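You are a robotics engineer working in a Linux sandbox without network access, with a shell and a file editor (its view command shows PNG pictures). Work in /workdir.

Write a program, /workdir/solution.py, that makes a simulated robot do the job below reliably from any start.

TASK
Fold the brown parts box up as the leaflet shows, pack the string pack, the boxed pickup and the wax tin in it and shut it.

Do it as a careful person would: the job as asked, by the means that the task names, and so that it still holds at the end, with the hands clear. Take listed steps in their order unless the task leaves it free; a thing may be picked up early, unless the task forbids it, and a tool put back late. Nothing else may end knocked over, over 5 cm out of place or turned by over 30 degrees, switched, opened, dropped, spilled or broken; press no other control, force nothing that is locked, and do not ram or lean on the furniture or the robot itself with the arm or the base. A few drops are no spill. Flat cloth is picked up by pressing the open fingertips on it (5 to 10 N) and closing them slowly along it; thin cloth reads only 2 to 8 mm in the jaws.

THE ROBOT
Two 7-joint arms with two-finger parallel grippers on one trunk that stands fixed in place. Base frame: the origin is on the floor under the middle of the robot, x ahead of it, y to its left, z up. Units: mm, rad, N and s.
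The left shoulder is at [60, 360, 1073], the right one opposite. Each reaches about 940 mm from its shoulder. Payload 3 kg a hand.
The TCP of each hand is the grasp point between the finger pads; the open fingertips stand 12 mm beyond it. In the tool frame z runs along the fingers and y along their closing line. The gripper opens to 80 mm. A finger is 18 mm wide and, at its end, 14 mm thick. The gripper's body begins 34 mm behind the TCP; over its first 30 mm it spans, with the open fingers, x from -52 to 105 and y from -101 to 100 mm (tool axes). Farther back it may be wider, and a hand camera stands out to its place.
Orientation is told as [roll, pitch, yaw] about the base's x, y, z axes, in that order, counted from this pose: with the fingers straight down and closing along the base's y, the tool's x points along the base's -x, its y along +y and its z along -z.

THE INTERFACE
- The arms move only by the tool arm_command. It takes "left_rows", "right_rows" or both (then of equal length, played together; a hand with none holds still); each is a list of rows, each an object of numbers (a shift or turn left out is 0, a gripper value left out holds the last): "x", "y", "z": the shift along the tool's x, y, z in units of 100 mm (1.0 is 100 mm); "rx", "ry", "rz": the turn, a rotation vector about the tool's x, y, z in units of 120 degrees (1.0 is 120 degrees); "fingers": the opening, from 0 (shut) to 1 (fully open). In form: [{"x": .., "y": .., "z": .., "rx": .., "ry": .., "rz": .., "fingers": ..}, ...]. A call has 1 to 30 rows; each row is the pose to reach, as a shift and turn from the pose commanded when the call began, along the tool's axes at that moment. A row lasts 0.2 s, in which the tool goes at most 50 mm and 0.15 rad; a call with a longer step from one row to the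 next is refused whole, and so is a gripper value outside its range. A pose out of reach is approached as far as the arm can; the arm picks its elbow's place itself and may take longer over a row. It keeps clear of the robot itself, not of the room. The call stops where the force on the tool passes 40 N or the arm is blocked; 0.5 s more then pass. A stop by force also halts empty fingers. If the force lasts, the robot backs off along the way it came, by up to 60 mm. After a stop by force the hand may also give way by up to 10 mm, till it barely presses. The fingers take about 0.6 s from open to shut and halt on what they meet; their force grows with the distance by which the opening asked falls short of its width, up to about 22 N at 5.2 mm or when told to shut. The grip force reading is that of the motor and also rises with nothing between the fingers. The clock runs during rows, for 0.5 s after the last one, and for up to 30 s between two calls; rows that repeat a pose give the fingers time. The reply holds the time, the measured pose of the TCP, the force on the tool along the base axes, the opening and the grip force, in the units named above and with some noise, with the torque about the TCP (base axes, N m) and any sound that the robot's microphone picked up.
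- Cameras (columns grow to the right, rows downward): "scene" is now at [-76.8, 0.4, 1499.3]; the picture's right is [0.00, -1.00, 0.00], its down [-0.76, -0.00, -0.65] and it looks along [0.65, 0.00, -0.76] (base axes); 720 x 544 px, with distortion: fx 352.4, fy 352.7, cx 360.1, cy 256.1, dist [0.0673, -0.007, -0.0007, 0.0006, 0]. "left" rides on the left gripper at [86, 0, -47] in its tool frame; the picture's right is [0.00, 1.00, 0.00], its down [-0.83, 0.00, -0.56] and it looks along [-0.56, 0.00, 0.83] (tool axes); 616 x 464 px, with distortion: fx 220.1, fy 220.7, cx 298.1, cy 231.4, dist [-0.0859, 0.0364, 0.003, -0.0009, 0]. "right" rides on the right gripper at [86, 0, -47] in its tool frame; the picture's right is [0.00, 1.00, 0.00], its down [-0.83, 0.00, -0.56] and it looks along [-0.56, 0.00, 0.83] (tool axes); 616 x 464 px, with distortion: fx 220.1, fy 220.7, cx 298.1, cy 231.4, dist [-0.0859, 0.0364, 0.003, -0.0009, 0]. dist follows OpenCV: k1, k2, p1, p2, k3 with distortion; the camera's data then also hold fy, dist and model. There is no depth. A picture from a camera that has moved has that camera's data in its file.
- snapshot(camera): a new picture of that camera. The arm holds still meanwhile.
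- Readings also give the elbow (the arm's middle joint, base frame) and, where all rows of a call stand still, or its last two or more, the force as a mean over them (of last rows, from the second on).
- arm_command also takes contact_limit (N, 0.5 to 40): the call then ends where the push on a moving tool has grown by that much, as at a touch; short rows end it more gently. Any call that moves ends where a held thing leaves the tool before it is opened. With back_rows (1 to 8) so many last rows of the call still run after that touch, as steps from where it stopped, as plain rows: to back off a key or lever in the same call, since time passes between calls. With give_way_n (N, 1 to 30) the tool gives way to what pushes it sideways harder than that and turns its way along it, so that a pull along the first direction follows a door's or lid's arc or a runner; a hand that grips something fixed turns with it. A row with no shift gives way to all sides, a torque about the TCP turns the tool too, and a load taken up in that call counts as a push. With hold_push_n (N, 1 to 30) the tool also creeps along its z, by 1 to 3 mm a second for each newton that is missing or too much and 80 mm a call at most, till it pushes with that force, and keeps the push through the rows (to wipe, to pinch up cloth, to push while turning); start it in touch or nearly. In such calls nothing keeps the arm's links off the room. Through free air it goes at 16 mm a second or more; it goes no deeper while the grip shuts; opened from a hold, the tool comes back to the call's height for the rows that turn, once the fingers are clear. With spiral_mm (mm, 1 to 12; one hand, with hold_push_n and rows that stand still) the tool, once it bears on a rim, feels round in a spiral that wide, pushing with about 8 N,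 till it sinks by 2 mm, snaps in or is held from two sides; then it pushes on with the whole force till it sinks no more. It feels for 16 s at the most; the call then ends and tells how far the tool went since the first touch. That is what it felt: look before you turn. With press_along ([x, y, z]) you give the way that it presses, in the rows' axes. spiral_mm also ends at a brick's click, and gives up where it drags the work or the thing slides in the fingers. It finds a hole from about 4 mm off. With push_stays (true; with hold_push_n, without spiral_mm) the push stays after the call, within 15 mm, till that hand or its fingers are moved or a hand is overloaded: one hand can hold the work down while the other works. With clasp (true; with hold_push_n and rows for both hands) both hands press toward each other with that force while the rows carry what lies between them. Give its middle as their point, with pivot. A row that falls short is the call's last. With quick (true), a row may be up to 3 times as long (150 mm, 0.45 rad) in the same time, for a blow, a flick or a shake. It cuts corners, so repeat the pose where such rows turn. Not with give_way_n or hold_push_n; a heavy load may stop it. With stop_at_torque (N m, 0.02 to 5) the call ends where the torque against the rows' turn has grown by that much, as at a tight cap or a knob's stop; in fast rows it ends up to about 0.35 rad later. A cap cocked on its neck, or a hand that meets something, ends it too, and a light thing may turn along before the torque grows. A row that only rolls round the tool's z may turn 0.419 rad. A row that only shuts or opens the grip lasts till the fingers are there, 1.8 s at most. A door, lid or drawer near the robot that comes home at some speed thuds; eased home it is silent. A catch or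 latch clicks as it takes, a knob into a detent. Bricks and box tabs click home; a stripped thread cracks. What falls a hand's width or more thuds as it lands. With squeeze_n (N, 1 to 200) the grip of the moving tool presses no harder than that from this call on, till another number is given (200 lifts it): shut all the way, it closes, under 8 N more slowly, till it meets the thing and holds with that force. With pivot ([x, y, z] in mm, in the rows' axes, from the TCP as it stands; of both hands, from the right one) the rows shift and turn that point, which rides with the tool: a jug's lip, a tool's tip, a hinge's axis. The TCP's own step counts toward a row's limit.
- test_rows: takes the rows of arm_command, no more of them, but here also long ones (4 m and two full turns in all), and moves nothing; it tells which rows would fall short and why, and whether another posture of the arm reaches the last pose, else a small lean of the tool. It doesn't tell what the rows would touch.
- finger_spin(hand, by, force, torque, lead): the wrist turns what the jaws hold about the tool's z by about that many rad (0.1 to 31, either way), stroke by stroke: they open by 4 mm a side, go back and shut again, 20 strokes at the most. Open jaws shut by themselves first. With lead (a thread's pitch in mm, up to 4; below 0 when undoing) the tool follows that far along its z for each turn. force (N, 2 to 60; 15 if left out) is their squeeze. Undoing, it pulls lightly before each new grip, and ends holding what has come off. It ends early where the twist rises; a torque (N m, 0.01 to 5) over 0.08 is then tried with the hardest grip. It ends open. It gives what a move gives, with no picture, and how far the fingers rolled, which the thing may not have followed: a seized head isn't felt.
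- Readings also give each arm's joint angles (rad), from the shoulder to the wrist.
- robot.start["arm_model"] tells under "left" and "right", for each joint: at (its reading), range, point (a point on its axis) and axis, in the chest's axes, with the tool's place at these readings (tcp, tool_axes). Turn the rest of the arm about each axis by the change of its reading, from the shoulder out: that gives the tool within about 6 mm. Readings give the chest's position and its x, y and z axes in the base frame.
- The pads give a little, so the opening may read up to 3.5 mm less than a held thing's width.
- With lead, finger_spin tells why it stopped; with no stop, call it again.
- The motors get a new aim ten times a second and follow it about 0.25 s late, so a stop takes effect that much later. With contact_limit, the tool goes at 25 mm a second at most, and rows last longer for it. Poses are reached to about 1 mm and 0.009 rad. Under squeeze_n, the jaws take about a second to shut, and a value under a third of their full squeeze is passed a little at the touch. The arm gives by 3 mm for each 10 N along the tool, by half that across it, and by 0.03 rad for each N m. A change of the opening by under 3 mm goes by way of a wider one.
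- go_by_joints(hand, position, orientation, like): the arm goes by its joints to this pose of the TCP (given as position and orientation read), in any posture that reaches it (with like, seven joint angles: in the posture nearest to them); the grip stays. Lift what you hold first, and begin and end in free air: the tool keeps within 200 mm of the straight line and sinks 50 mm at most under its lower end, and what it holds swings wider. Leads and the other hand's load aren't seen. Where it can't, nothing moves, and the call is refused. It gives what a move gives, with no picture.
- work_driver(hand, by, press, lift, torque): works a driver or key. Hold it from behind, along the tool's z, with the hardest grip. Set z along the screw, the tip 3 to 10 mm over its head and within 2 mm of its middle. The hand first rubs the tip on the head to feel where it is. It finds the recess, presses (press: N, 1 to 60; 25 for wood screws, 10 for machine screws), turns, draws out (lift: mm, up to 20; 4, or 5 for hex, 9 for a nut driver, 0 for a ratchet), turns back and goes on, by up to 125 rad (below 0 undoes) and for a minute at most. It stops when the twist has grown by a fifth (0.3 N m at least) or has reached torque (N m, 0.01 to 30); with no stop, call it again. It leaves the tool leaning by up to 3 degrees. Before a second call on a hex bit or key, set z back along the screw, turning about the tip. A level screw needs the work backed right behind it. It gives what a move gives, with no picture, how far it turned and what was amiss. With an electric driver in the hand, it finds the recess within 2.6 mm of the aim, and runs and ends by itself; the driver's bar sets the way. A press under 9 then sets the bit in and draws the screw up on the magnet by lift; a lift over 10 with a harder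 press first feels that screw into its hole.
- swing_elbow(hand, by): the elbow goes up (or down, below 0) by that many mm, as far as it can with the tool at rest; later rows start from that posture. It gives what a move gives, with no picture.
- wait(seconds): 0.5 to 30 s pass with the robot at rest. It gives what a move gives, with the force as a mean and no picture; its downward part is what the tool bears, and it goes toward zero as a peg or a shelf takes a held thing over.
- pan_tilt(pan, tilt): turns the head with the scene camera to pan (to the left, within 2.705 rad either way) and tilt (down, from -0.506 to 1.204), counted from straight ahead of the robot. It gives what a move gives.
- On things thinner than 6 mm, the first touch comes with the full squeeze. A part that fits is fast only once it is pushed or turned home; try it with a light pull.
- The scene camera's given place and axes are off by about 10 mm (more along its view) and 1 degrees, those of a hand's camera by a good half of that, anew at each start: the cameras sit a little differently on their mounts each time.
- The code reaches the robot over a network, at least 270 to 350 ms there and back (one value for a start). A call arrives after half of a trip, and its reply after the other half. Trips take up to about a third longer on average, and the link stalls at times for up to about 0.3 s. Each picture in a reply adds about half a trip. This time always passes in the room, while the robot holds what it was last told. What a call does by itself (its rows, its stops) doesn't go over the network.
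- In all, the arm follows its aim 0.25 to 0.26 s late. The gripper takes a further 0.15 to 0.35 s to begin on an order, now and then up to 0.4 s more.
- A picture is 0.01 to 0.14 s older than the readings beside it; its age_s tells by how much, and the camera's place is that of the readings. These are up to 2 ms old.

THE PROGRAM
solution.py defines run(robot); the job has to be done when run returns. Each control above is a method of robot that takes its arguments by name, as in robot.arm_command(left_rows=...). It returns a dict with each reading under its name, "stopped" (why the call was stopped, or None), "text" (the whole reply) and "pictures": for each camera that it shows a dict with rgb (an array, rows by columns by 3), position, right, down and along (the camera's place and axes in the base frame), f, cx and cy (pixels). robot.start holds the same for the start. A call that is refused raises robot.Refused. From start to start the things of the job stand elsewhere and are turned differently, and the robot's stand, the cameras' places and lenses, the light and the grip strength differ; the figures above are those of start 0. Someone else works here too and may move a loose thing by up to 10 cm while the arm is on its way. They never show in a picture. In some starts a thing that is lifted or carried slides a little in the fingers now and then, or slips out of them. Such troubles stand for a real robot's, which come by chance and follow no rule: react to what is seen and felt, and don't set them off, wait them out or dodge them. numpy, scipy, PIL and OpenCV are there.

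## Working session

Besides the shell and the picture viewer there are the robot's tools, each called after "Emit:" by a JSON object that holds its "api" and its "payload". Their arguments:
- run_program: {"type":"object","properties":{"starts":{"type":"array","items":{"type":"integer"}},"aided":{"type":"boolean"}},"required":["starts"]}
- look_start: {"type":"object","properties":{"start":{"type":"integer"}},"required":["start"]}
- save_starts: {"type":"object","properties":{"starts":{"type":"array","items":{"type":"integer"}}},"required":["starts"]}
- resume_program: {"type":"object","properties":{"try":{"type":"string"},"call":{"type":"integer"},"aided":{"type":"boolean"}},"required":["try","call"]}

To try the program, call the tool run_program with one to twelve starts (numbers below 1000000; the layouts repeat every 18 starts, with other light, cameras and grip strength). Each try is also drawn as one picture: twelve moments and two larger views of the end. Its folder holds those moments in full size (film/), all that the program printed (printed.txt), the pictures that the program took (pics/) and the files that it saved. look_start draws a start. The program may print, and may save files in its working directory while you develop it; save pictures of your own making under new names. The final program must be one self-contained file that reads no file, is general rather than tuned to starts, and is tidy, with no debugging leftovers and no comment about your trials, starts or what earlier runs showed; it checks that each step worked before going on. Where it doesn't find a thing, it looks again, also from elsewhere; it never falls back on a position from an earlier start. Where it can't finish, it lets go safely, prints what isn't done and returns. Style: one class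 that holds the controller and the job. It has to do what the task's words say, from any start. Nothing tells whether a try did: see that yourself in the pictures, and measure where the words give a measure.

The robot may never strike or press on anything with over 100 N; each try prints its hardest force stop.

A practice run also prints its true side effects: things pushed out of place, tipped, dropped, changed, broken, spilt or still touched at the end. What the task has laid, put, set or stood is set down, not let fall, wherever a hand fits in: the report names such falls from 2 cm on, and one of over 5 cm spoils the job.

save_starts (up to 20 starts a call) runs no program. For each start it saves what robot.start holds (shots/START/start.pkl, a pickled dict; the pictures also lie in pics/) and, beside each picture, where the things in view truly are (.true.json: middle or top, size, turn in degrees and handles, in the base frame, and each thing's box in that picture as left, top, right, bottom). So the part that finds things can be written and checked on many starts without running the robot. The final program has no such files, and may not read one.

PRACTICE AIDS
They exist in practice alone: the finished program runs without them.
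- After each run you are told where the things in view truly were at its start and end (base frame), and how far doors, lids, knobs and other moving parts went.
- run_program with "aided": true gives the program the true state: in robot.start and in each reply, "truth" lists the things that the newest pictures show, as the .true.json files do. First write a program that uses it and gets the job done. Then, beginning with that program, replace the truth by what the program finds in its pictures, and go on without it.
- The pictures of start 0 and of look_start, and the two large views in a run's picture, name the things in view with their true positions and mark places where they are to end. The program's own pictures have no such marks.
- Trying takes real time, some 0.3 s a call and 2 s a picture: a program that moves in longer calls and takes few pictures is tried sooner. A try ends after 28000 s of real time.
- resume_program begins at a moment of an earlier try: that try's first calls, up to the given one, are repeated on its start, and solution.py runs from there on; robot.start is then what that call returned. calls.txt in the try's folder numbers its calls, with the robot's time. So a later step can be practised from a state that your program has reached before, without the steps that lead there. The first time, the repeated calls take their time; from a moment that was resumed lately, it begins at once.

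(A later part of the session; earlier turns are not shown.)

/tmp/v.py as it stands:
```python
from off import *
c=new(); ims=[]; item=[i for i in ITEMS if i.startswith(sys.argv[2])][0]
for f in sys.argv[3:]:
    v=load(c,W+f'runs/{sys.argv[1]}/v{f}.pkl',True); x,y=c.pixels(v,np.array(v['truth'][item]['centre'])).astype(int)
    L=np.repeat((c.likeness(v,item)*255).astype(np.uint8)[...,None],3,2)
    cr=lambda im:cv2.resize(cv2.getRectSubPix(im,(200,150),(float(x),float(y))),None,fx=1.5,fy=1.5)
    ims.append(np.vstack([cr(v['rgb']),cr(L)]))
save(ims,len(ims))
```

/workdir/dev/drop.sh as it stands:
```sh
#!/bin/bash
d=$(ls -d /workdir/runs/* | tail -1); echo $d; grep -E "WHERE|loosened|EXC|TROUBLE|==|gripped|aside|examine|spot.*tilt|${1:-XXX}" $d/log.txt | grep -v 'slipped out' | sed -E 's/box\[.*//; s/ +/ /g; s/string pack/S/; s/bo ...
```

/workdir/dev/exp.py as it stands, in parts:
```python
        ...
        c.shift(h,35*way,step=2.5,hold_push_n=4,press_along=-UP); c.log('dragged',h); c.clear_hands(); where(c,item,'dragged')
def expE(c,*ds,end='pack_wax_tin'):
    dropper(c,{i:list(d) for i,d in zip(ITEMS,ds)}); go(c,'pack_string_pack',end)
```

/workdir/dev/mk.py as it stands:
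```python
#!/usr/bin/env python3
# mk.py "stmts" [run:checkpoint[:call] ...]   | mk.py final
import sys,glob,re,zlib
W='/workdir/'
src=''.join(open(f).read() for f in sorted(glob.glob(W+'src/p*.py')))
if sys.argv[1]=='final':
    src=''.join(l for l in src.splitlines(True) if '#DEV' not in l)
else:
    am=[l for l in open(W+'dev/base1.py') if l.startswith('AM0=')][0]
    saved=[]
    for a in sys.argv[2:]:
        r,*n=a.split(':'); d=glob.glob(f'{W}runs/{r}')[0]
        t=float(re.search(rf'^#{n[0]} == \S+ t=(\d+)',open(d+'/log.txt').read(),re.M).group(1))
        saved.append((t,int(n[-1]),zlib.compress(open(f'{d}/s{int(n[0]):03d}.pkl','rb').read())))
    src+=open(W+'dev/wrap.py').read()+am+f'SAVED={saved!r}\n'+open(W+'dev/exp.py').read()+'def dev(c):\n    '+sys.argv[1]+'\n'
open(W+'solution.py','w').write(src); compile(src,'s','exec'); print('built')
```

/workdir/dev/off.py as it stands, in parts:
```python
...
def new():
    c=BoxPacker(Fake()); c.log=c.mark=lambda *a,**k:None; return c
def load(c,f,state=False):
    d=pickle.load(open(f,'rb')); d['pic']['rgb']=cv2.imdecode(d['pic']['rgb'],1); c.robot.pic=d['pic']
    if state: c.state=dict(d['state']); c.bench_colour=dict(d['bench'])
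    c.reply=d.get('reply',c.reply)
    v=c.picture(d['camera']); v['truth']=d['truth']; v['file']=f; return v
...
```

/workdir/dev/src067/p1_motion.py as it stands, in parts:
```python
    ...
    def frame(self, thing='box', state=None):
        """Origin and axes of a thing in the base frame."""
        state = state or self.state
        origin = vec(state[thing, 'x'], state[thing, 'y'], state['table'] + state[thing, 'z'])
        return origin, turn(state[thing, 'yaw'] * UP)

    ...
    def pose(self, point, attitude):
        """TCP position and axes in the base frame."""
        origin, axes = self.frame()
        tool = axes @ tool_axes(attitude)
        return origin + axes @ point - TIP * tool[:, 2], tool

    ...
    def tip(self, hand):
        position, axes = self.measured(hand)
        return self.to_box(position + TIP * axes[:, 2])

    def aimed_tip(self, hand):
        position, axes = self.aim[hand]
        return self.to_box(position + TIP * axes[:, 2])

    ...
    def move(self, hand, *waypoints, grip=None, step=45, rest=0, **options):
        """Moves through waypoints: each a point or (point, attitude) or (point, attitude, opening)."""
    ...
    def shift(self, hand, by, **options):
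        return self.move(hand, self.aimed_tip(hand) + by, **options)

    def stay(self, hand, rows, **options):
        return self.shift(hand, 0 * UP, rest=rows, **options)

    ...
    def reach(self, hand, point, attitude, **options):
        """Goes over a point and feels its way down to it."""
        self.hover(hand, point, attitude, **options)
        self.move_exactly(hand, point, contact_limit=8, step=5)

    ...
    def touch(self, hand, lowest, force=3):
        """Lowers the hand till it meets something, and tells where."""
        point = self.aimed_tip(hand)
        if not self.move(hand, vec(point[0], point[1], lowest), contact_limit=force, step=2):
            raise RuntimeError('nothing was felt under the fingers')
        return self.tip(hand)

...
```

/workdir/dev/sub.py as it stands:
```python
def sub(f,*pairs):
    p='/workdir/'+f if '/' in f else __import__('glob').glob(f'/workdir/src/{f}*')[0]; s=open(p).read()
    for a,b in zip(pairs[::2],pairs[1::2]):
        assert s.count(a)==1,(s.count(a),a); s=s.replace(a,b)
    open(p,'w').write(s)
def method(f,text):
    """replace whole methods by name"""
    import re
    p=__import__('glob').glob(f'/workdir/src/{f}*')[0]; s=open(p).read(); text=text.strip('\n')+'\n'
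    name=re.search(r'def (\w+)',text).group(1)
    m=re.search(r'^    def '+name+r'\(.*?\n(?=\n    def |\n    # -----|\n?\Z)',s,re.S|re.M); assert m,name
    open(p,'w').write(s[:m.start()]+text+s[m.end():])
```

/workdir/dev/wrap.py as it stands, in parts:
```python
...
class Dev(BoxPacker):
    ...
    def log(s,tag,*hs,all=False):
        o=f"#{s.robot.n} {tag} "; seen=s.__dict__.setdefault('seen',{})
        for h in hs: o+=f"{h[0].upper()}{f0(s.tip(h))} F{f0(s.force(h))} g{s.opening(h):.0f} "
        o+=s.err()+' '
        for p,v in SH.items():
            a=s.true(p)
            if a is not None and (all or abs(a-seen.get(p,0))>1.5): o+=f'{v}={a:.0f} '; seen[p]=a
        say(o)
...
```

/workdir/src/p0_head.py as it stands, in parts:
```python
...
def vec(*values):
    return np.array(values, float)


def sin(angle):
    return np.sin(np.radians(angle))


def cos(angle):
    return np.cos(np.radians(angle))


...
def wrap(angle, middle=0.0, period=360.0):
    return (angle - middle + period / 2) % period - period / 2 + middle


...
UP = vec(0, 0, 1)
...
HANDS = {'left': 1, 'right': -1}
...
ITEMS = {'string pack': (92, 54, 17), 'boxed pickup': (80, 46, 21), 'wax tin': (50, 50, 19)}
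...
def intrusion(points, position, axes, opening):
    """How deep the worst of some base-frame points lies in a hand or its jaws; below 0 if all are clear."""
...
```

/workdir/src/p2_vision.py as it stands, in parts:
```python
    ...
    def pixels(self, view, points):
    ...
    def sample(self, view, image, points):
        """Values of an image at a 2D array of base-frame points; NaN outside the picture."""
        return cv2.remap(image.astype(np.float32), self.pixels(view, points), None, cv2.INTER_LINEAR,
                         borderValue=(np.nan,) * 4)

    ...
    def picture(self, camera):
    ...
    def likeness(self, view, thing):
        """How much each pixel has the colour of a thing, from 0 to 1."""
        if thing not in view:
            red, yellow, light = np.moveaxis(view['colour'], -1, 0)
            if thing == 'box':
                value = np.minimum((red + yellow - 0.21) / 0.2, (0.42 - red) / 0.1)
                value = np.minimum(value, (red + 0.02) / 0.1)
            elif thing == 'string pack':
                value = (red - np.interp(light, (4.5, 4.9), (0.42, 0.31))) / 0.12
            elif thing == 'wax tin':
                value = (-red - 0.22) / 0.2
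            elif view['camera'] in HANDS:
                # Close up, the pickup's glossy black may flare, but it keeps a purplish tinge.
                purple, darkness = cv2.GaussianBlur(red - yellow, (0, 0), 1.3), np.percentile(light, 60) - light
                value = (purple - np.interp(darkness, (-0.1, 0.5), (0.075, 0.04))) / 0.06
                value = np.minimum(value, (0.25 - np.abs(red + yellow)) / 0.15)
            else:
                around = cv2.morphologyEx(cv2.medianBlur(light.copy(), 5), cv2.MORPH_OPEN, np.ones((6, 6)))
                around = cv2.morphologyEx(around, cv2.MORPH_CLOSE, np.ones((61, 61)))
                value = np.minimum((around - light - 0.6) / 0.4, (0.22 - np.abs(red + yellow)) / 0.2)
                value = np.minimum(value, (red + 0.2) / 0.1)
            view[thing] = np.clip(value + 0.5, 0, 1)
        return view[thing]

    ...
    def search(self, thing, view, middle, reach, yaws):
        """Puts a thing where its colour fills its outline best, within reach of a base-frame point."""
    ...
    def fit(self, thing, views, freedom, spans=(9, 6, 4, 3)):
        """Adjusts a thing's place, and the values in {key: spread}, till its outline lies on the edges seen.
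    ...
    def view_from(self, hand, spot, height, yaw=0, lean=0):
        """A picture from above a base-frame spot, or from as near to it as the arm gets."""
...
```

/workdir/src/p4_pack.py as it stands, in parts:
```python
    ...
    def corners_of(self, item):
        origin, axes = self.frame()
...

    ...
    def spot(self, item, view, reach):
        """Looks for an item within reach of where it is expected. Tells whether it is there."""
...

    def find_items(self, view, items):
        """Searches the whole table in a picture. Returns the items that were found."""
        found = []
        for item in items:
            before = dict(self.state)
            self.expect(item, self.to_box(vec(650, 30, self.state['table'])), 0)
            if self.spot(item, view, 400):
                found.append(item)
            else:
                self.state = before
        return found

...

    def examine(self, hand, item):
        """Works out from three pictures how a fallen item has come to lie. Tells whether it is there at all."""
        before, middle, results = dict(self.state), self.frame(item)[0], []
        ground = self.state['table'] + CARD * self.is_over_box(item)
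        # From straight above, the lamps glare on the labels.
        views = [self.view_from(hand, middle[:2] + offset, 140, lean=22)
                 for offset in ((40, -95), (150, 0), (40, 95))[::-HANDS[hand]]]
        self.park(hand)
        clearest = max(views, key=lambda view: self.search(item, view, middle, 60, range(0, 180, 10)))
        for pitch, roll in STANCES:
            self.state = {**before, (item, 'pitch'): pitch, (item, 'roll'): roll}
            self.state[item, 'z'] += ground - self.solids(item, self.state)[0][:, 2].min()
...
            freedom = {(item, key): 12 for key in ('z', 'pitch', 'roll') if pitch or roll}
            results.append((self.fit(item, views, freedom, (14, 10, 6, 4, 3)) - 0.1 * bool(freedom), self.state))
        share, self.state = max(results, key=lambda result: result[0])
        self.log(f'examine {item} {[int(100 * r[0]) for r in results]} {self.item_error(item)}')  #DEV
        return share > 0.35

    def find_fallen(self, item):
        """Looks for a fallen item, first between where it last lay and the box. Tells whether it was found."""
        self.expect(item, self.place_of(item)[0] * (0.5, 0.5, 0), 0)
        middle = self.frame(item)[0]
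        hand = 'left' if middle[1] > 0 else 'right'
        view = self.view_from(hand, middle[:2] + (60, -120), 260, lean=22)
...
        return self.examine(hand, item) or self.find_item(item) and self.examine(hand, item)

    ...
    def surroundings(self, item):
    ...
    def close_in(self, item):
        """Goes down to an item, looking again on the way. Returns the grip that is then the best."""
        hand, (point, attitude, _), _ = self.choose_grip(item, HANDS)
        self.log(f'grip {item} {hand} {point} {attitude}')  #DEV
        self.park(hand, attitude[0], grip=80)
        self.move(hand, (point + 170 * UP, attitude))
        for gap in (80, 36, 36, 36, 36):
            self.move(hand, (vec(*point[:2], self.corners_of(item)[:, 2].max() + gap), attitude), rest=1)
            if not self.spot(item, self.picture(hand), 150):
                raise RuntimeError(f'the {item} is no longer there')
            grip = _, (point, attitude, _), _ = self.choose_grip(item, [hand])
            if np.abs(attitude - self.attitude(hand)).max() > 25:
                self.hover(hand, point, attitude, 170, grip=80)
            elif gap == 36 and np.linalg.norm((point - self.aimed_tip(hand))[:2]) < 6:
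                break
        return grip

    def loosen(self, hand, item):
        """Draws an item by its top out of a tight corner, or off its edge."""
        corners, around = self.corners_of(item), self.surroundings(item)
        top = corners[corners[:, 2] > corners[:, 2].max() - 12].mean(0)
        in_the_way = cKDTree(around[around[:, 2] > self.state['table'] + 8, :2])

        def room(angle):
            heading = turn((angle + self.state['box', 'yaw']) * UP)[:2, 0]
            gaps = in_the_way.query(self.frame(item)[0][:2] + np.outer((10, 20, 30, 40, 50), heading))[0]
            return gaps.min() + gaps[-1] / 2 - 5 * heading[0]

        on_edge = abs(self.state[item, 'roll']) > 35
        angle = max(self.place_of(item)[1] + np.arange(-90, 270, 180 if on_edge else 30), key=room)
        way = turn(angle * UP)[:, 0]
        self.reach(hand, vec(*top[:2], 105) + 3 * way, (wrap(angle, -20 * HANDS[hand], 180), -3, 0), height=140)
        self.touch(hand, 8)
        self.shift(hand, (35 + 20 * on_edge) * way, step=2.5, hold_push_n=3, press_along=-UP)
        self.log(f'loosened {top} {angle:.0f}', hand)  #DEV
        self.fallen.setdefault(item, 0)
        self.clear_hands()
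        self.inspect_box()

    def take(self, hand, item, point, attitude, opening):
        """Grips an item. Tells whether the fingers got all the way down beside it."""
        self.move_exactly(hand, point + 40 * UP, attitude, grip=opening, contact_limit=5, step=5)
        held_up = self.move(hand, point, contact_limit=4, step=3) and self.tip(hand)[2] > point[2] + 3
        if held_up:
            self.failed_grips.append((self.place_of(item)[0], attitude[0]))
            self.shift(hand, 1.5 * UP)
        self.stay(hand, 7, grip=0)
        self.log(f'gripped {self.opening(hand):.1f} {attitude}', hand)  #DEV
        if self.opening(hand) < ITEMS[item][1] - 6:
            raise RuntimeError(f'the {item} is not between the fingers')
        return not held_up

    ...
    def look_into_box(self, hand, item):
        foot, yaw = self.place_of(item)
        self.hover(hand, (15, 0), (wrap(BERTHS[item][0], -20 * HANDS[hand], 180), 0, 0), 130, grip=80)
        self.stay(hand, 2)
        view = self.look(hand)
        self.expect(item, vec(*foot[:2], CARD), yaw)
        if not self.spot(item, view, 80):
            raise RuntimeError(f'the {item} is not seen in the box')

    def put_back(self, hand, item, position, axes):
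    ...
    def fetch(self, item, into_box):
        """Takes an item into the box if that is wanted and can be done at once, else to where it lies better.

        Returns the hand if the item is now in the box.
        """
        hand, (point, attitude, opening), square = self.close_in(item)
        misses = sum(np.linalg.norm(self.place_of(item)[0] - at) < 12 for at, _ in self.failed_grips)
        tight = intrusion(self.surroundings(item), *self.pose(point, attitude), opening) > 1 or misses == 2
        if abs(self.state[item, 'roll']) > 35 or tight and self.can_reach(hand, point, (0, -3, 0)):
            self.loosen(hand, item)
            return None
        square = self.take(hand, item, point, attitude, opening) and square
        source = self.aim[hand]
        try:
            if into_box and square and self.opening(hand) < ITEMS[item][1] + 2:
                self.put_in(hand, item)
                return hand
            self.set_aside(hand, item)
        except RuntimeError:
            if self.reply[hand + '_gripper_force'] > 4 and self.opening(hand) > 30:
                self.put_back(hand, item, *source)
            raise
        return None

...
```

```bash
cd /workdir; cat > /tmp/e.py <<'E'
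from sub import *
sub('p4',"""    def find_items(self, view, items):""","""    def spot_close(self, hand, item, view, reach):
        \"\"\"Finds an item in a hand's picture, or else from either side, as a lamp may glare on it.\"\"\"
        if self.spot(item, view, reach):
            return
        above = vec(*self.aimed_tip(hand)[:2], 150)
        for side in (-1, 1):
            self.move(hand, above, above + (-30, 70 * side, 0), rest=1)
            view = self.picture(hand)
            self.move(hand, above)
            if self.spot(item, view, reach):
                return
        raise RuntimeError(f'the {item} is not where it was thought to be')

    def find_items(self, view, items):""",
"""            if not self.spot(item, self.picture(hand), 150):
                raise RuntimeError(f'the {item} is no longer there')
""","""            self.spot_close(hand, item, self.picture(hand), 150)
""",
"""        if not self.spot(item, view, 80):
            raise RuntimeError(f'the {item} is not seen in the box')
""","""        self.spot_close(hand, item, view, 80)
""",
"""        clearest = max(views, key=lambda view: self.search(item, view, middle, 60, range(0, 180, 10)))
""","""        clearest = self.clearest(item, views, middle, 60)
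""",
"""    def examine(self, hand, item):""","""    def clearest(self, item, views, middle, reach):
        return max(views, key=lambda view: self.search(item, view, middle, reach, range(0, 180, 10)))

    def examine(self, hand, item):""",
"""        view = self.view_from(hand, middle[:2] + (60, -120), 260, lean=22)
        self.search(item, view, middle, 180, range(0, 180, 10))
""","""        views = [self.picture('scene'), self.view_from(hand, middle[:2] + (90, -120), 240, lean=22)]
        self.search(item, self.clearest(item, views, middle, 180), middle, 180, range(0, 180, 10))
""",
"""            self.shift(hand, 1.5 * UP)
        self.stay(hand, 7, grip=0)
""","""            if self.tip(hand)[2] > self.corners_of(item)[:, 2].max() - 3:
                raise RuntimeError(f'the fingers do not get down beside the {item}')
            self.shift(hand, 1.5 * UP)
        self.stay(hand, 7, grip=0)
""",
"""        tight = intrusion(self.surroundings(item), *self.pose(point, attitude), opening) > 1 or misses == 2
""","""        depth = intrusion(self.surroundings(item), *self.pose(point, attitude), opening)
        tight = depth > 1 or opening == 80 or misses % 2
""",
"""        self.reach(hand, vec(*top[:2], 105) + 3 * way, (wrap(angle, -20 * HANDS[hand], 180), -3, 0), height=140)
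        self.touch(hand, 8)
        self.shift(hand, (35 + 20 * on_edge) * way, step=2.5, hold_push_n=3, press_along=-UP)
""","""        attitude = vec(wrap(angle + 90, -20 * HANDS[hand], 180), *(3 * way[:2]))
        self.reach(hand, vec(*top[:2], 105) + (-3 if on_edge else 3) * way, attitude, height=140)
        self.touch(hand, 8)
        # The jaws open on the way, so that one finger holds the wall back while the other draws.
        distance, opening = (55, 0) if on_edge else (18, 40)
        self.move(hand, (self.aimed_tip(hand) + distance * way, attitude, opening), grip=0, step=1.5,
                  hold_push_n=3, press_along=-UP)
""")
E
dev/py /tmp/e.py; dev/mk.py "expE(c,(-20,),(12,-6,3),(-8,10,2))" 064_start1007:483
```

```text
built
```

Emit:
{"api": "resume_program", "payload": {"try": "064_start1007", "call": 483, "aided": true}}

```text
start 1007: the program ran to its end; ended at 1877 s after 460 calls; force stops 0; side effects: order wax was dropped, not set down; wax tin was let fall 6 cm into its place; picture: runs/070_start1007/film.png
truly, at the start (base frame, mm): brown parts box middle [482.0, 0.0, 741.0], turned 13.0 degrees; string pack middle [689.0, 166.0, 748.0], turned -60.0 degrees; brown parts box inside top [481.0, 2.0, 743.0], turned 13.0 degrees; boxed pickup middle [734.0, 19.0, 750.0], turned -88.0 degrees; wax tin middle [728.0, -135.0, 749.0], turned -3.0 degrees; brown parts box inner wall middle [516.0, -148.0, 741.0], turned to 0.0 degrees (shut 90.0, open 0.0); brown parts box wall top middle [510.0, -121.0, 741.0], turned to -0.0 degrees (shut 90.0, open 0.0); brown parts box right lid wing middle [531.0, 207.0, 741.0], turned to 0.0 degrees (shut 90.0, open 0.0); brown parts box right back ear middle [563.0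, 117.0, 741.0], turned to 0.0 degrees (shut 90.0, open 0.0); brown parts box right front ear middle [607.0, -71.0, 741.0], turned to -0.0 degrees (shut 90.0, open 0.0); brown parts box front wall middle [504.0, -94.0, 741.0], turned to -0.0 degrees (shut 90.0, open 0.0); brown parts box lid middle [439.0, 182.0, 741.0], turned to 0.0 degrees (shut 90.0, open 0.0); brown parts box back wall middle [460.0, 94.0, 741.0], turned to -0.0 degrees (shut 90.0, open 0.0); brown parts box right side middle [585.0, 24.0, 741.0], turned to -0.0 degrees (shut 90.0, open 0.0); brown parts box left front ear middle [401.0, -119.0, 741.0], turned to -0.0 degrees (shut 90.0, open 0.0); brown parts box lid flap middle [419.0, 266.0, 741.0], turned to 0.0 degrees (shut 90.0, open 0.0)
truly, at the end (base frame, mm): brown parts box middle [507.0, 30.0, 741.0], turned 12.0 degrees; string pack middle [463.0, 29.0, 751.0], turned -79.0 degrees; brown parts box inside top [507.0, 32.0, 743.0], turned 12.0 degrees; boxed pickup middle [528.0, 78.0, 753.0], turned -168.0 degrees; wax tin middle [548.0, 31.0, 752.0], turned 101.0 degrees; brown parts box lid flap middle [460.0, 255.0, 857.0], turned to 49.9 degrees (shut 90.0, open 0.0); brown parts box lid middle [472.0, 197.0, 802.0], turned to -0.8 degrees (shut 90.0, open 0.0); brown parts box right lid wing middle [548.0, 205.0, 820.0], turned to 92.3 degrees (shut 90.0, open 0.0); brown parts box left lid wing middle [399.0, 174.0, 820.0], turned to 91.7 degrees (shut 90.0, open 0.0); brown parts box back wall middle [488.0, 121.0, 755.0], turned to 32.2 degrees (shut 90.0, open 0.0); brown parts box right back ear middle [546.0, 110.0, 766.0], turned to 85.4 degrees (shut 90.0, open 0.0); locating pin middle [746.0, 465.0, 762.0], turned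 90.0 degrees; brown parts box left back ear middle [440.0, 86.0, 766.0], turned to 90.7 degrees (shut 90.0, open 0.0); pin block middle [768.0, 465.0, 749.0], turned -90.0 degrees; locating pin middle [790.0, 465.0, 762.0], turned 90.0 degrees; brown parts box wall top middle [521.0, -37.0, 791.0], turned to 90.2 degrees (shut 90.0, open 0.0)
truly, parts that move: brown parts box inner wall turns from 90 (shut) to 0 (open) degrees: 0 at the start, 0 to 89 on the way, 89 at the end; brown parts box wall top turns from 90 (shut) to 0 (open) degrees: -0 at the start, -0 to 90.3 on the way, 90.2 at the end; brown parts box right lid wing turns from 90 (shut) to 0 (open) degrees: 0 at the start, 0 to 92.3 on the way, 92.3 at the end; brown parts box right back ear turns from 90 (shut) to 0 (open) degrees: 0 at the start, 0 to 90.3 on the way, 85.4 at the end; brown parts box right front ear turns from 90 (shut) to 0 (open) degrees: -0 at the start, -0 to 89.6 on the way, 89.6 at the end; brown parts box front wall turns from 90 (shut) to 0 (open) degrees: -0 at the start, -0 to 89.4 on the way, 89.4 at the end; brown parts box lid turns from 90 (shut) to 0 (open) degrees: 0 at the start, -0.8 to 0 on the way, -0.8 at the end; brown parts box back wall turns from 90 (shut) to 0 (open) degrees: -0 at the start, -0 to 32.3 on the way, 32.2 at the end
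pack string pack: the string pack slipped out of the fingers
pack boxed pickup: the boxed pickup slipped out of the fingers
pack boxed pickup: the boxed pickup slipped out of the fingers
pack boxed pickup: the boxed pickup slipped out of the fingers
pack wax tin: the wax tin slipped out of the fingers
pack wax tin: the wax tin is not in sight
pack wax tin: the wax tin is not in sight
pack wax tin: the wax tin is not in sight
pack wax tin: the wax tin is not in sight
pack wax tin: the wax tin is not in sight
FAILED pack_wax_tin
```

```bash
cd /workdir; dev/drop.sh | grep -v spot
```

```text
/workdir/runs/070_start1007
#495 gripped 52.5 [-71.3 -6.6 -2.2] L[206 95 9] F[0 1 0] g52 
WHERE drop-20 S [1 -4 11] tilt 180 yaw -83 
#522 examine S [99, 89, 89, 16, 22, 29, 7, 18, 89, 82, 89, 82, 67, 0] true[0 -2 3] err[-0.1 -0.8 -0.4] y0 tilt180 
#533 gripped 52.2 [-83. 0. 0.] L[1 -1 9] F[-1 0 0] g52 
#556 == pack_string_pack t=1168 real=79 J=0.32l4 l5:-0.6/0.44 r5:0.2/0.70 
#568 gripped 46.6 [-100.5 -6.9 1.3] L[219 -58 7] F[0 -1 0] g47 
WHERE drop12 P [108 -27 38] tilt 51 yaw 0 
#596 examine P [17, 12, 54, 6, 52, 52, 52, 34, 11, 8, 12, 7, 13, 3] true[108 -26 28] err[1.3 -0.2 1.8] y-1 tilt51 p53 r-2 
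#607 gripped 45.8 [-0.5 0. 0. ] L[99 -26 41] F[-1 0 -0] g46 
#607 aside [ 99.1 -26.2 41.4] [188.1 -28.3 41.4] 
#626 gripped 45.8 [-1.4 0. 0. ] L[192 -28 6] F[-0 -1 0] g46 
WHERE drop-6 P [3 0 25] tilt 163 yaw -181 
#653 examine P [33, 74, 74, 73, 74, 4, 10, 18, 74, 75, 58, 43, 8, 22] true[4 1 15] err[-0.1 -0.1 0.9] y-1 tilt163 p16 r-3 
#664 gripped 45.7 [0.9 0. 0. ] L[0 1 22] F[1 0 1] g46 
#664 aside [ 0.3 1.1 20.9] [ 15.4 -176.5 20.9] 
#683 gripped 45.4 [0.1 0. 0. ] R[17 -176 6] F[1 -0 -0] g45 
WHERE drop3 P [25 -93 23] tilt 90 yaw -179 
#711 examine P [6, 10, -1, 11, 10, -1, 16, 7, 7, 21, 21, 39, 54, 56] true[24 -93 13] err[0.4 -2.9 -0.2] y2 tilt90 p2 r96 
#725 loosened [ 22.8 -92.4 46.2] -92 R[21 -145 37] F[-1 0 -0] g0 
#747 examine P [62, 53, 53, 5, 37, 3, 0, 9, 53, 53, 47, 35, 39, 18] true[24 -131 -0] err[0.6 -1.3 -0.4] y-1 
#758 gripped 46.7 [ 0.3 0. -7. ] R[23 -130 7] F[-0 -1 0] g47 
#782 == pack_boxed_pickup t=1590 real=321 J=0.31l4 l5:-0.9/0.53 r5:-0.7/0.37 
#794 gripped 48.1 [0.3 0. 0. ] R[184 -210 6] F[-1 -1 1] g48 
WHERE drop-8 T [41 -10 12] tilt 180 yaw 89 
#821 examine T [22, 14, 17, 15, 19, 10, 20, 22, 16, 20, 11, 17, 18, 18] true[40 -8 3] err[-0.9 -1.7 -0.4] tilt180 
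#830 examine T [22, 12, 17, 11, 18, 10, 22, 16, 17, 13, 8, 13, 17, 14] true[40 -8 3] err[-1.3 -1.6 -0.4] tilt180 
TROUBLE RuntimeError('the T is not in sight') ['pack_wax_tin:1500', 'pack:1473']
#849 examine T [27, 19, 19, 18, 21, 5, 26, 1, 21, 20, 17, 23, 20, 8] true[41 -8 3] err[-1.4 -1.2 -0.4] tilt180 
#858 examine T [28, 21, 20, 13, 24, 10, 24, 5, 21, 18, 18, 19, 21, 8] true[41 -8 3] err[-1.1 -1.3 -0.4] tilt180 
TROUBLE RuntimeError('the T is not in sight') ['pack_wax_tin:1500', 'pack:1473']
#877 examine T [29, 19, 18, 14, 25, 7, 27, 6, 21, 20, 20, 19, 19, 8] true[40 -8 3] err[-1.1 -1.3 -0.4] tilt180 
#886 examine T [27, 19, 19, 15, 26, 4, 30, 10, 20, 19, 16, 18, 21, 6] true[40 -8 3] err[-0.2 -0.6 0.5] tilt180 p61 r-8 
TROUBLE RuntimeError('the T is not in sight') ['pack_wax_tin:1500', 'pack:1473']
#905 examine T [28, 19, 20, 14, 23, 8, 25, 10, 21, 21, 16, 22, 20, 7] true[40 -8 3] err[-1.3 -1.2 -0.4] tilt180 
#915 examine T [29, 19, 20, 13, 25, 7, 31, 9, 19, 19, 19, 15, 23, 7] true[40 -8 3] err[-0.0 -0.5 0.5] tilt180 p60 r-8 
TROUBLE RuntimeError('the T is not in sight') ['pack_wax_tin:1500', 'pack:1473']
#934 examine T [28, 19, 20, 12, 24, 6, 26, 9, 21, 19, 20, 19, 21, 8] true[40 -8 3] err[-1.2 -1.5 -0.4] tilt180 
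#943 examine T [27, 18, 21, 15, 27, 9, 28, 5, 21, 18, 16, 18, 20, 5] true[40 -8 3] err[-1.1 -1.1 -0.3] tilt180 p55 r-2 
TROUBLE RuntimeError('the T is not in sight') ['pack_wax_tin:1500', 'pack:1473']
```

```bash
cd /workdir; dev/py /tmp/v.py 070_start1007 w 815 817 819
```

```text
(no output)
```

View /tmp/m.png

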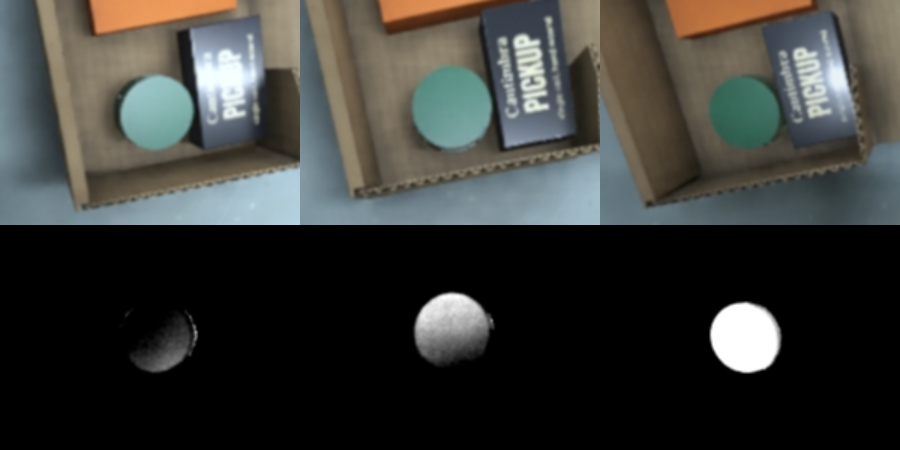

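```bash
cd /workdir; cat > /tmp/c.py <<'E'
from off import *
np.set_printoptions(precision=2)
c=new()
for f in (815,817,819):
    v=load(c,W+f'runs/070_start1007/v{f}.pkl',True); x,y=c.pixels(v,np.array(v['truth']['wax tin']['centre'])+[0,0,9]).astype(int)
    col=cv2.blur(v['colour'],(3,3))
    print(f,[col[y+dy,x+dx].round(2).tolist() for dx,dy in ((0,0),(-14,-14),(14,14))],'bench',col[y+70,x+50].round(2))
# bench around the tin in all runs
R=[]
for f in sorted(glob.glob(W+'runs/06[14]_*/v*.pkl')+glob.glob(W+'runs/056_*/v*.pkl')):
    if int(f[-7:-4])<480: continue
    d=pickle.load(open(f,'rb'))
    if d['camera']=='scene' or 'wax tin' not in d['truth']: continue
    t=np.array(d['truth']['wax tin']['centre'])
    if np.linalg.norm(t-d['pic']['position'])>220 or t[2]>751 or t[2]<745: continue
    v=load(c,f,True); ring=vec(*[(t[0]+48*cos(a),t[1]+48*sin(a),740) for a in range(0,360,6)])[None]
    s=c.sample(v,v['colour'],ring)[0]; R.append((f.split('/')[-2],*np.nanpercentile(s[:,0],[10,50]).round(2),np.nanmedian(s[:,2]).round(1)))
R.sort(key=lambda r:r[2]); print(len(R)); [print(*r) for r in R[:5]+R[-2:]]
E
dev/py /tmp/c.py | sed -E 's/([0-9]\.[0-9]{2})[0-9]+/\1/g'
```

```text
815 [[-0.12, 0.07, 5.13], [-0.07, 0.05, 5.23], [-0.20, 0.11, 4.98]] bench [0.   0.01 5.26]
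817 [[-0.23, 0.11, 4.94], [-0.30, 0.14, 4.82], [-0.14, 0.09, 5.03]] bench [0.   0.01 5.09]
819 [[-0.46, 0.23, 4.46], [-0.44, 0.21, 4.44], [-0.43, 0.21, 4.40]] bench [-0.    0.03  4.38]
85
056_start19 -0.04 -0.03 4.8
056_start27 -0.64 -0.03 4.5
061_start45 -0.66 -0.03 4.7
056_start19 -0.03 -0.02 4.9
056_start25 -0.04 -0.02 4.8
064_start1004 -0.0 0.02 4.1
064_start1004 -0.01 0.02 4.0
numpy/lib/_nanfunctions_impl.py:1406: RuntimeWarning: All-NaN slice encountered
  return _nanquantile_unchecked(
/tmp/c.py:17: RuntimeWarning: All-NaN slice encountered
  s=c.sample(v,v['colour'],ring)[0]; R.append((f.split('/')[-2],*np.nanpercentile(s[:,0],[10,50]).round(2),np.nanmedian(s[:,2]).round(1)))
```

```bash
cd /workdir; cat > /tmp/c.py <<'E'
from off import *
import re
c=new(); R=[]; item='wax tin'
for lg in sorted(glob.glob(W+'runs/06[14]_*/log.txt')+glob.glob(W+'runs/056_*/log.txt')):
    for n in re.findall(r'#(\d+) spot wax tin',open(lg).read()):
        f=lg.replace('log.txt',f'v{int(n):03d}.pkl')
        if pickle.load(open(f,'rb'))['camera']=='scene': continue
        v=load(c,f,True); [c.state.setdefault(k,0.) for k in product(ITEMS,('pitch','roll'))]; c.state.setdefault('rocked',0)
        s=c.search(item,v,c.frame(item)[0],150,[0]); sh=c.fit(item,[v],{})
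        R.append((s,sh,np.linalg.norm((c.frame(item)[0]-v['truth'][item]['centre'])[:2])))
np.set_printoptions(precision=2); print(len(R),np.percentile(R,[0,10,50,90,100],axis=0).T)
E
dev/py /tmp/c.py; cat > /tmp/e.py <<'E'
from sub import *
sub('p2',"value = (-red - 0.22) / 0.2","value = (np.minimum(yellow, 0) - red) / np.interp(light, (4.5, 5), (0.21, 0.11)) - 1")
sub('p4',"""            self.search(item, clearest, middle, 60, range(0, 180, 10))
""","""            score = self.search(item, clearest, middle, 60, range(0, 180, 10))
""","""            results.append((self.fit(item, views, freedom, (14, 10, 6, 4, 3)) - 0.1 * bool(freedom), self.state))
        share, self.state = max(results, key=lambda result: result[0])
        self.log(f'examine {item} {[""","""            share = self.fit(item, views, freedom, spans=(14, 10, 6, 4, 3))
            results.append((share - 0.1 * bool(freedom), score, self.state))
        share, score, self.state = max(results, key=lambda result: result[0])
        self.log(f'examine {item} {score:.2f} {[""","return share > 0.35","return share > 0.35 or share > 0.15 and score > 0.6")
E
dev/py /tmp/e.py; dev/py /tmp/c.py; grep "==" runs/070_start1007/log.txt | cut -c1-40; sed -n '1,3p;$p' runs/070_start1007/calls.txt; sed -i "s/go(c,'pack_string_pack',end)/go(c,begin,end)/; s/def expE(c,\*ds,/def expE(c,*ds,begin='pack_string_pack',/" dev/exp.py
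```

```text
89 [[ 0.6   0.78  0.85  0.86  0.88]
 [ 0.33  0.56  0.62  0.96  1.  ]
 [ 0.11  0.53  1.27  2.28 11.05]]
89 [[ 0.61  0.78  0.85  0.87  0.88]
 [ 0.33  0.57  0.65  0.98  1.  ]
 [ 0.08  0.44  1.24  2.15 11.07]]
#556 == pack_string_pack t=1168 real=79 
#782 == pack_boxed_pickup t=1590 real=32
1 0.9 s arm_command
2 3.0 s arm_command
3 5.0 s go_by_joints
943 1877.1 s arm_command
```

```bash
cd /workdir; dev/mk.py "expE(c,(),(),(-8,10,2,-18,-2),begin='pack_wax_tin')" 070_start1007:782
```

```text
built
```

Emit:
{"api": "resume_program", "payload": {"try": "070_start1007", "call": 782, "aided": true}}

```text
start 1007: the program ran to its end; ended at 2185 s after 327 calls; force stops 1, the hardest at 40 N; side effects: wax tin was let fall 4 cm into its place; picture: runs/071_start1007/film.png
truly, at the start (base frame, mm): brown parts box middle [482.0, 0.0, 741.0], turned 13.0 degrees; string pack middle [689.0, 166.0, 748.0], turned -60.0 degrees; brown parts box inside top [481.0, 2.0, 743.0], turned 13.0 degrees; boxed pickup middle [734.0, 19.0, 750.0], turned -88.0 degrees; wax tin middle [728.0, -135.0, 749.0], turned -3.0 degrees; brown parts box inner wall middle [516.0, -148.0, 741.0], turned to 0.0 degrees (shut 90.0, open 0.0); brown parts box wall top middle [510.0, -121.0, 741.0], turned to -0.0 degrees (shut 90.0, open 0.0); brown parts box right lid wing middle [531.0, 207.0, 741.0], turned to 0.0 degrees (shut 90.0, open 0.0); brown parts box right back ear middle [563.0, 117.0, 741.0], turned to 0.0 degrees (shut 90.0, open 0.0); brown parts box right front ear middle [607.0, -71.0, 741.0], turned to -0.0 degrees (shut 90.0, open 0.0); brown parts box front wall middle [504.0, -94.0, 741.0], turned to -0.0 degrees (shut 90.0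, open 0.0); brown parts box lid middle [439.0, 182.0, 741.0], turned to 0.0 degrees (shut 90.0, open 0.0); brown parts box back wall middle [460.0, 94.0, 741.0], turned to -0.0 degrees (shut 90.0, open 0.0); brown parts box right side middle [585.0, 24.0, 741.0], turned to -0.0 degrees (shut 90.0, open 0.0); brown parts box left front ear middle [401.0, -119.0, 741.0], turned to -0.0 degrees (shut 90.0, open 0.0); brown parts box lid flap middle [419.0, 266.0, 741.0], turned to 0.0 degrees (shut 90.0, open 0.0)
truly, at the end (base frame, mm): brown parts box middle [512.0, 32.0, 741.0], turned 12.0 degrees; string pack middle [467.0, 32.0, 751.0], turned -78.0 degrees; brown parts box inside top [511.0, 34.0, 743.0], turned 12.0 degrees; boxed pickup middle [550.0, 63.0, 775.0], turned 12.0 degrees; wax tin middle [561.0, 14.0, 752.0], turned 93.0 degrees; brown parts box lid flap middle [464.0, 257.0, 856.0], turned to 49.9 degrees (shut 90.0, open 0.0); brown parts box lid middle [476.0, 199.0, 802.0], turned to -0.8 degrees (shut 90.0, open 0.0); brown parts box right lid wing middle [552.0, 207.0, 820.0], turned to 92.3 degrees (shut 90.0, open 0.0); brown parts box left lid wing middle [403.0, 176.0, 820.0], turned to 91.7 degrees (shut 90.0, open 0.0); brown parts box back wall middle [492.0, 123.0, 755.0], turned to 32.1 degrees (shut 90.0, open 0.0); brown parts box right back ear middle [551.0, 110.0, 766.0], turned to 90.3 degrees (shut 90.0, open 0.0); brown parts box left back ear middle [444.0, 87.0, 766.0], turned to 90.7 degrees (shut 90.0, open 0.0); pin block middle [768.0, 465.0, 749.0], turned -90.0 degrees; locating pin middle [790.0, 465.0, 762.0], turned 90.0 degrees; brown parts box wall top middle [526.0, -35.0, 791.0], turned to 90.1 degrees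 (shut 90.0, open 0.0); brown parts box front wall middle [527.0, -38.0, 766.0], turned to 89.4 degrees (shut 90.0, open 0.0)
truly, parts that move: brown parts box inner wall turns from 90 (shut) to 0 (open) degrees: 0 at the start, 0 to 89 on the way, 89 at the end; brown parts box wall top turns from 90 (shut) to 0 (open) degrees: -0 at the start, -0 to 90.3 on the way, 90.1 at the end; brown parts box right lid wing turns from 90 (shut) to 0 (open) degrees: 0 at the start, 0 to 92.3 on the way, 92.3 at the end; brown parts box right back ear turns from 90 (shut) to 0 (open) degrees: 0 at the start, 0 to 90.3 on the way, 90.3 at the end; brown parts box right front ear turns from 90 (shut) to 0 (open) degrees: -0 at the start, -0 to 89.6 on the way, 89.6 at the end; brown parts box front wall turns from 90 (shut) to 0 (open) degrees: -0 at the start, -0 to 89.4 on the way, 89.4 at the end; brown parts box lid turns from 90 (shut) to 0 (open) degrees: 0 at the start, -0.8 to 0 on the way, -0.8 at the end; brown parts box back wall turns from 90 (shut) to 0 (open) degrees: -0 at the start, -0 to 32.3 on the way, 32.1 at the end
pack wax tin: the wax tin slipped out of the fingers
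pack wax tin: the wax tin is not in sight
pack wax tin: the wax tin is not in sight
pack wax tin: stopped in row 4 (right hand): the force on the tool passed its limit at 40 N (the readings are from after the stop); the commanded pose is now the measured one
```

```bash
cd /workdir; dev/drop.sh | grep -v spot
```

```text
/workdir/runs/071_start1007
#794 gripped 48.3 [-0.3 0. 0. ] R[184 -210 6] F[0 -1 0] g48 
WHERE drop-8 T [57 -41 28] tilt 98 yaw 15 
#821 examine T 0.56 [12, 19, 9, 11, 17, 9, 20, 31, 17, 17, 13, 19, 19, 31] true[54 -40 19] err[-0.6 -1.7 0.8] tilt98 p93 r-0 
#830 examine T 0.66 [11, 17, 17, 12, 14, 10, 25, 30, 14, 16, 15, 28, 23, 28] true[54 -40 19] err[-1.4 -6.9 -1.0] tilt98 p82 r1 
#850 loosened [ 50. -38.3 50.3] 143 L[34 -25 51] F[-1 0 2] g40 
#873 examine T 0.56 [13, 14, 12, 15, 21, 15, 29, 13, 10, 16, 13, 20, 17, 30] true[53 -40 19] err[-1.1 -2.0 2.2] tilt98 p-20 r89 
#882 examine T 0.56 [18, 11, 7, 16, 19, 11, 32, 15, 14, 8, 13, 19, 28, 33] true[53 -40 19] err[-1.3 -4.6 0.1] tilt98 p-20 r94 
TROUBLE RuntimeError('the T is not in sight') ['pack_wax_tin:1501', 'pack:1474']
#901 examine T 0.73 [15, 16, 8, 15, 12, 11, 31, 18, 3, 15, 13, 17, 15, 30] true[52 -40 19] err[-1.8 -5.8 0.1] tilt98 p82 r-1 
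#925 loosened [ 51.2 -41.1 49.8] 145 L[35 -29 51] F[0 0 1] g41 
#948 examine T 0.73 [14, 15, 16, 16, 24, 9, 36, 22, 5, 14, 9, 18, 16, 35] true[54 -40 19] err[-1.0 -4.8 -0.2] tilt98 p87 r-1 
#967 loosened [ 51.9 -36.4 50.4] 152 L[33 -27 51] F[-1 -1 2] g40 
#988 examine T 0.57 [11, 14, 6, 7, 21, 11, 33, 18, 5, 13, 8, 19, 19, 36] true[52 -41 19] err[-1.4 -5.0 0.4] tilt98 p-20 r93 
#1003 loosened [ 50.1 -37.5 48.5] 117 R[26 9 43] F[-1 -0 0] g0 
#1025 examine T 0.58 [28, 18, 16, 13, 23, 10, 21, 7, 17, 17, 19, 13, 10, 11] true[45 -29 3] err[-2.1 -1.6 -0.4] tilt180 
#1034 examine T 0.60 [26, 15, 16, 9, 24, 10, 21, 13, 19, 15, 18, 6, 5, 6] true[45 -29 3] err[-2.0 -1.8 -0.4] tilt180 
TROUBLE RuntimeError('the T is not in sight') ['pack_wax_tin:1501', 'pack:1474']
#1053 examine T 0.58 [25, 18, 18, 14, 24, 9, 24, 10, 18, 16, 19, 7, 9, 8] true[44 -29 3] err[-1.8 -1.9 -0.4] tilt180 
#1062 examine T 0.61 [23, 15, 15, 7, 18, 9, 15, 4, 15, 16, 16, 6, 9, 6] true[44 -29 3] err[-1.9 -1.5 -0.4] tilt180 
TROUBLE RuntimeError('stopped in row 4 (right hand): the force on the tool passed its limit at 40 N (the readings are from after ['pack_wax_tin:1501', 'pack:1484', 'fetch
#1093 examine T 0.59 [26, 18, 19, 13, 25, 10, 25, 5, 21, 19, 19, 12, 11, 7] true[45 -28 3] err[-2.0 -0.5 -0.4] tilt180 
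#1102 examine T 0.60 [25, 18, 18, 10, 22, 10, 22, 6, 17, 16, 16, 9, 7, 11] true[45 -28 3] err[-2.2 -0.7 -0.4] tilt180 
#1109 == pack_wax_tin t=2185 real=1048 J=0.09l7 l5:-0.6/0.44 r5:-0.7/0.64 
```

```bash
cd /workdir; sed -n '/^#1062/,/^#1080/p;/^#830 ex/,/^#850/p' runs/071_start1007/log.txt | sed -E 's/box\[.*//; s/ +/ /g' | cut -c1-260; ls runs/071_start1007/v10[5-9]* runs/071_start1007/v8[1-4]* | xargs -n1 basename | tr '\n' ' '; dev/py /tmp/v.py 071_start1007 w 815 817 819 1056 1058 1060
```

```text
#830 examine wax tin 0.66 [11, 17, 17, 12, 14, 10, 25, 30, 14, 16, 15, 28, 23, 28] true[54 -40 19] err[-1.4 -6.9 -1.0] tilt98 p82 r1 
#830 grip wax tin left [ 55. -33.1 26.9] [-91.6 -7. 0.2] 
#835 spot wax tin l 0.44 0.33 true[54 -40 19] err[-0.6 -6.9 -1.0] tilt98 p82 r1 
#838 spot wax tin l 0.62 0.24 true[54 -40 19] err[-1.4 -1.7 -1.0] tilt98 p82 r1 
#840 spot wax tin l 0.39 0.34 true[54 -40 19] err[0.7 -6.8 -1.0] tilt98 p82 r1 
#843 spot wax tin l 0.62 0.30 true[54 -40 19] err[1.7 -3.6 -1.0] tilt98 p82 r1 
#850 loosened [ 50. -38.3 50.3] 143 L[34 -25 51] F[-1 0 2] g40 
#1062 examine wax tin 0.61 [23, 15, 15, 7, 18, 9, 15, 4, 15, 16, 16, 6, 9, 6] true[44 -29 3] err[-1.9 -1.5 -0.4] tilt180 
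#1062 grip wax tin right [ 46.3 -27.2 10.3] [37.8 -4.3 5.5] 
#1067 spot wax tin r 0.78 0.50 true[44 -29 3] err[1.2 -0.6 -0.4] tilt180 
 !#1070 stopped in row 4 (right hand): the force on the tool passed its limit at 40 N (the readings are from after the stop); the commanded pose is now the measured one
TROUBLE RuntimeError('stopped in row 4 (right hand): the force on the tool passed its limit at 40 N (the readings are from after ['pack_wax_tin:1501', 'pack:1484', 'fetch:1444', 'close_in:1259', 'move:298', 'play:266']
#1070 at L[15 372 198] F[1 -0 -1] g0 R[44 -28 71] F[1 0 -0] g80 
#1078 look l q=0.95 rocked:-0/0 F:89/0 T:90/90 I:92/89 B:27/32 Lid:5/-1 Fl:47/50 Ns:87/89 NFe:90/90 NBe:92/91 Nw:92/92 Fs:90/89 FFe:83/0 FBe:90/90 Fw:91/92 
#1093 examine wax tin 0.59 [26, 18, 19, 13, 25, 10, 25, 5, 21, 19, 19, 12, 11, 7] true[45 -28 3] err[-2.0 -0.5 -0.4] tilt180 
#1094 spot wax tin s 0.69 0.59 true[45 -28 3] err[-1.4 -1.3 2.6] tilt180 
#1102 examine wax tin 0.60 [25, 18, 18, 10, 22, 10, 22, 6, 17, 16, 16, 9, 7, 11] true[45 -28 3] err[-2.2 -0.7 -0.4] tilt180 
#1105 look r q=0.88 
#1105 spot wax tin r 0.69 0.43 true[44 -29 3] err[0.6 -1.9 -0.4] tilt180 
#1109 == pack_wax_tin t=2185 real=1048 J=0.09l7 l5:-0.6/0.44 r5:-0.7/0.64 
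v1051.pkl v1054.pkl v1056.pkl v1058.pkl v1060.pkl v1067.pkl v1078.pkl v1082.pkl v1085.pkl v1087.pkl v1089.pkl v1091.pkl v1094.pkl v1096.pkl v1098.pkl v810.pkl v813.pkl v815.pkl v817.pkl v819.pkl v822.pkl v824.pkl v826.pkl v828.pkl v835.pkl v837.pkl v840.pkl v842.pkl 
```

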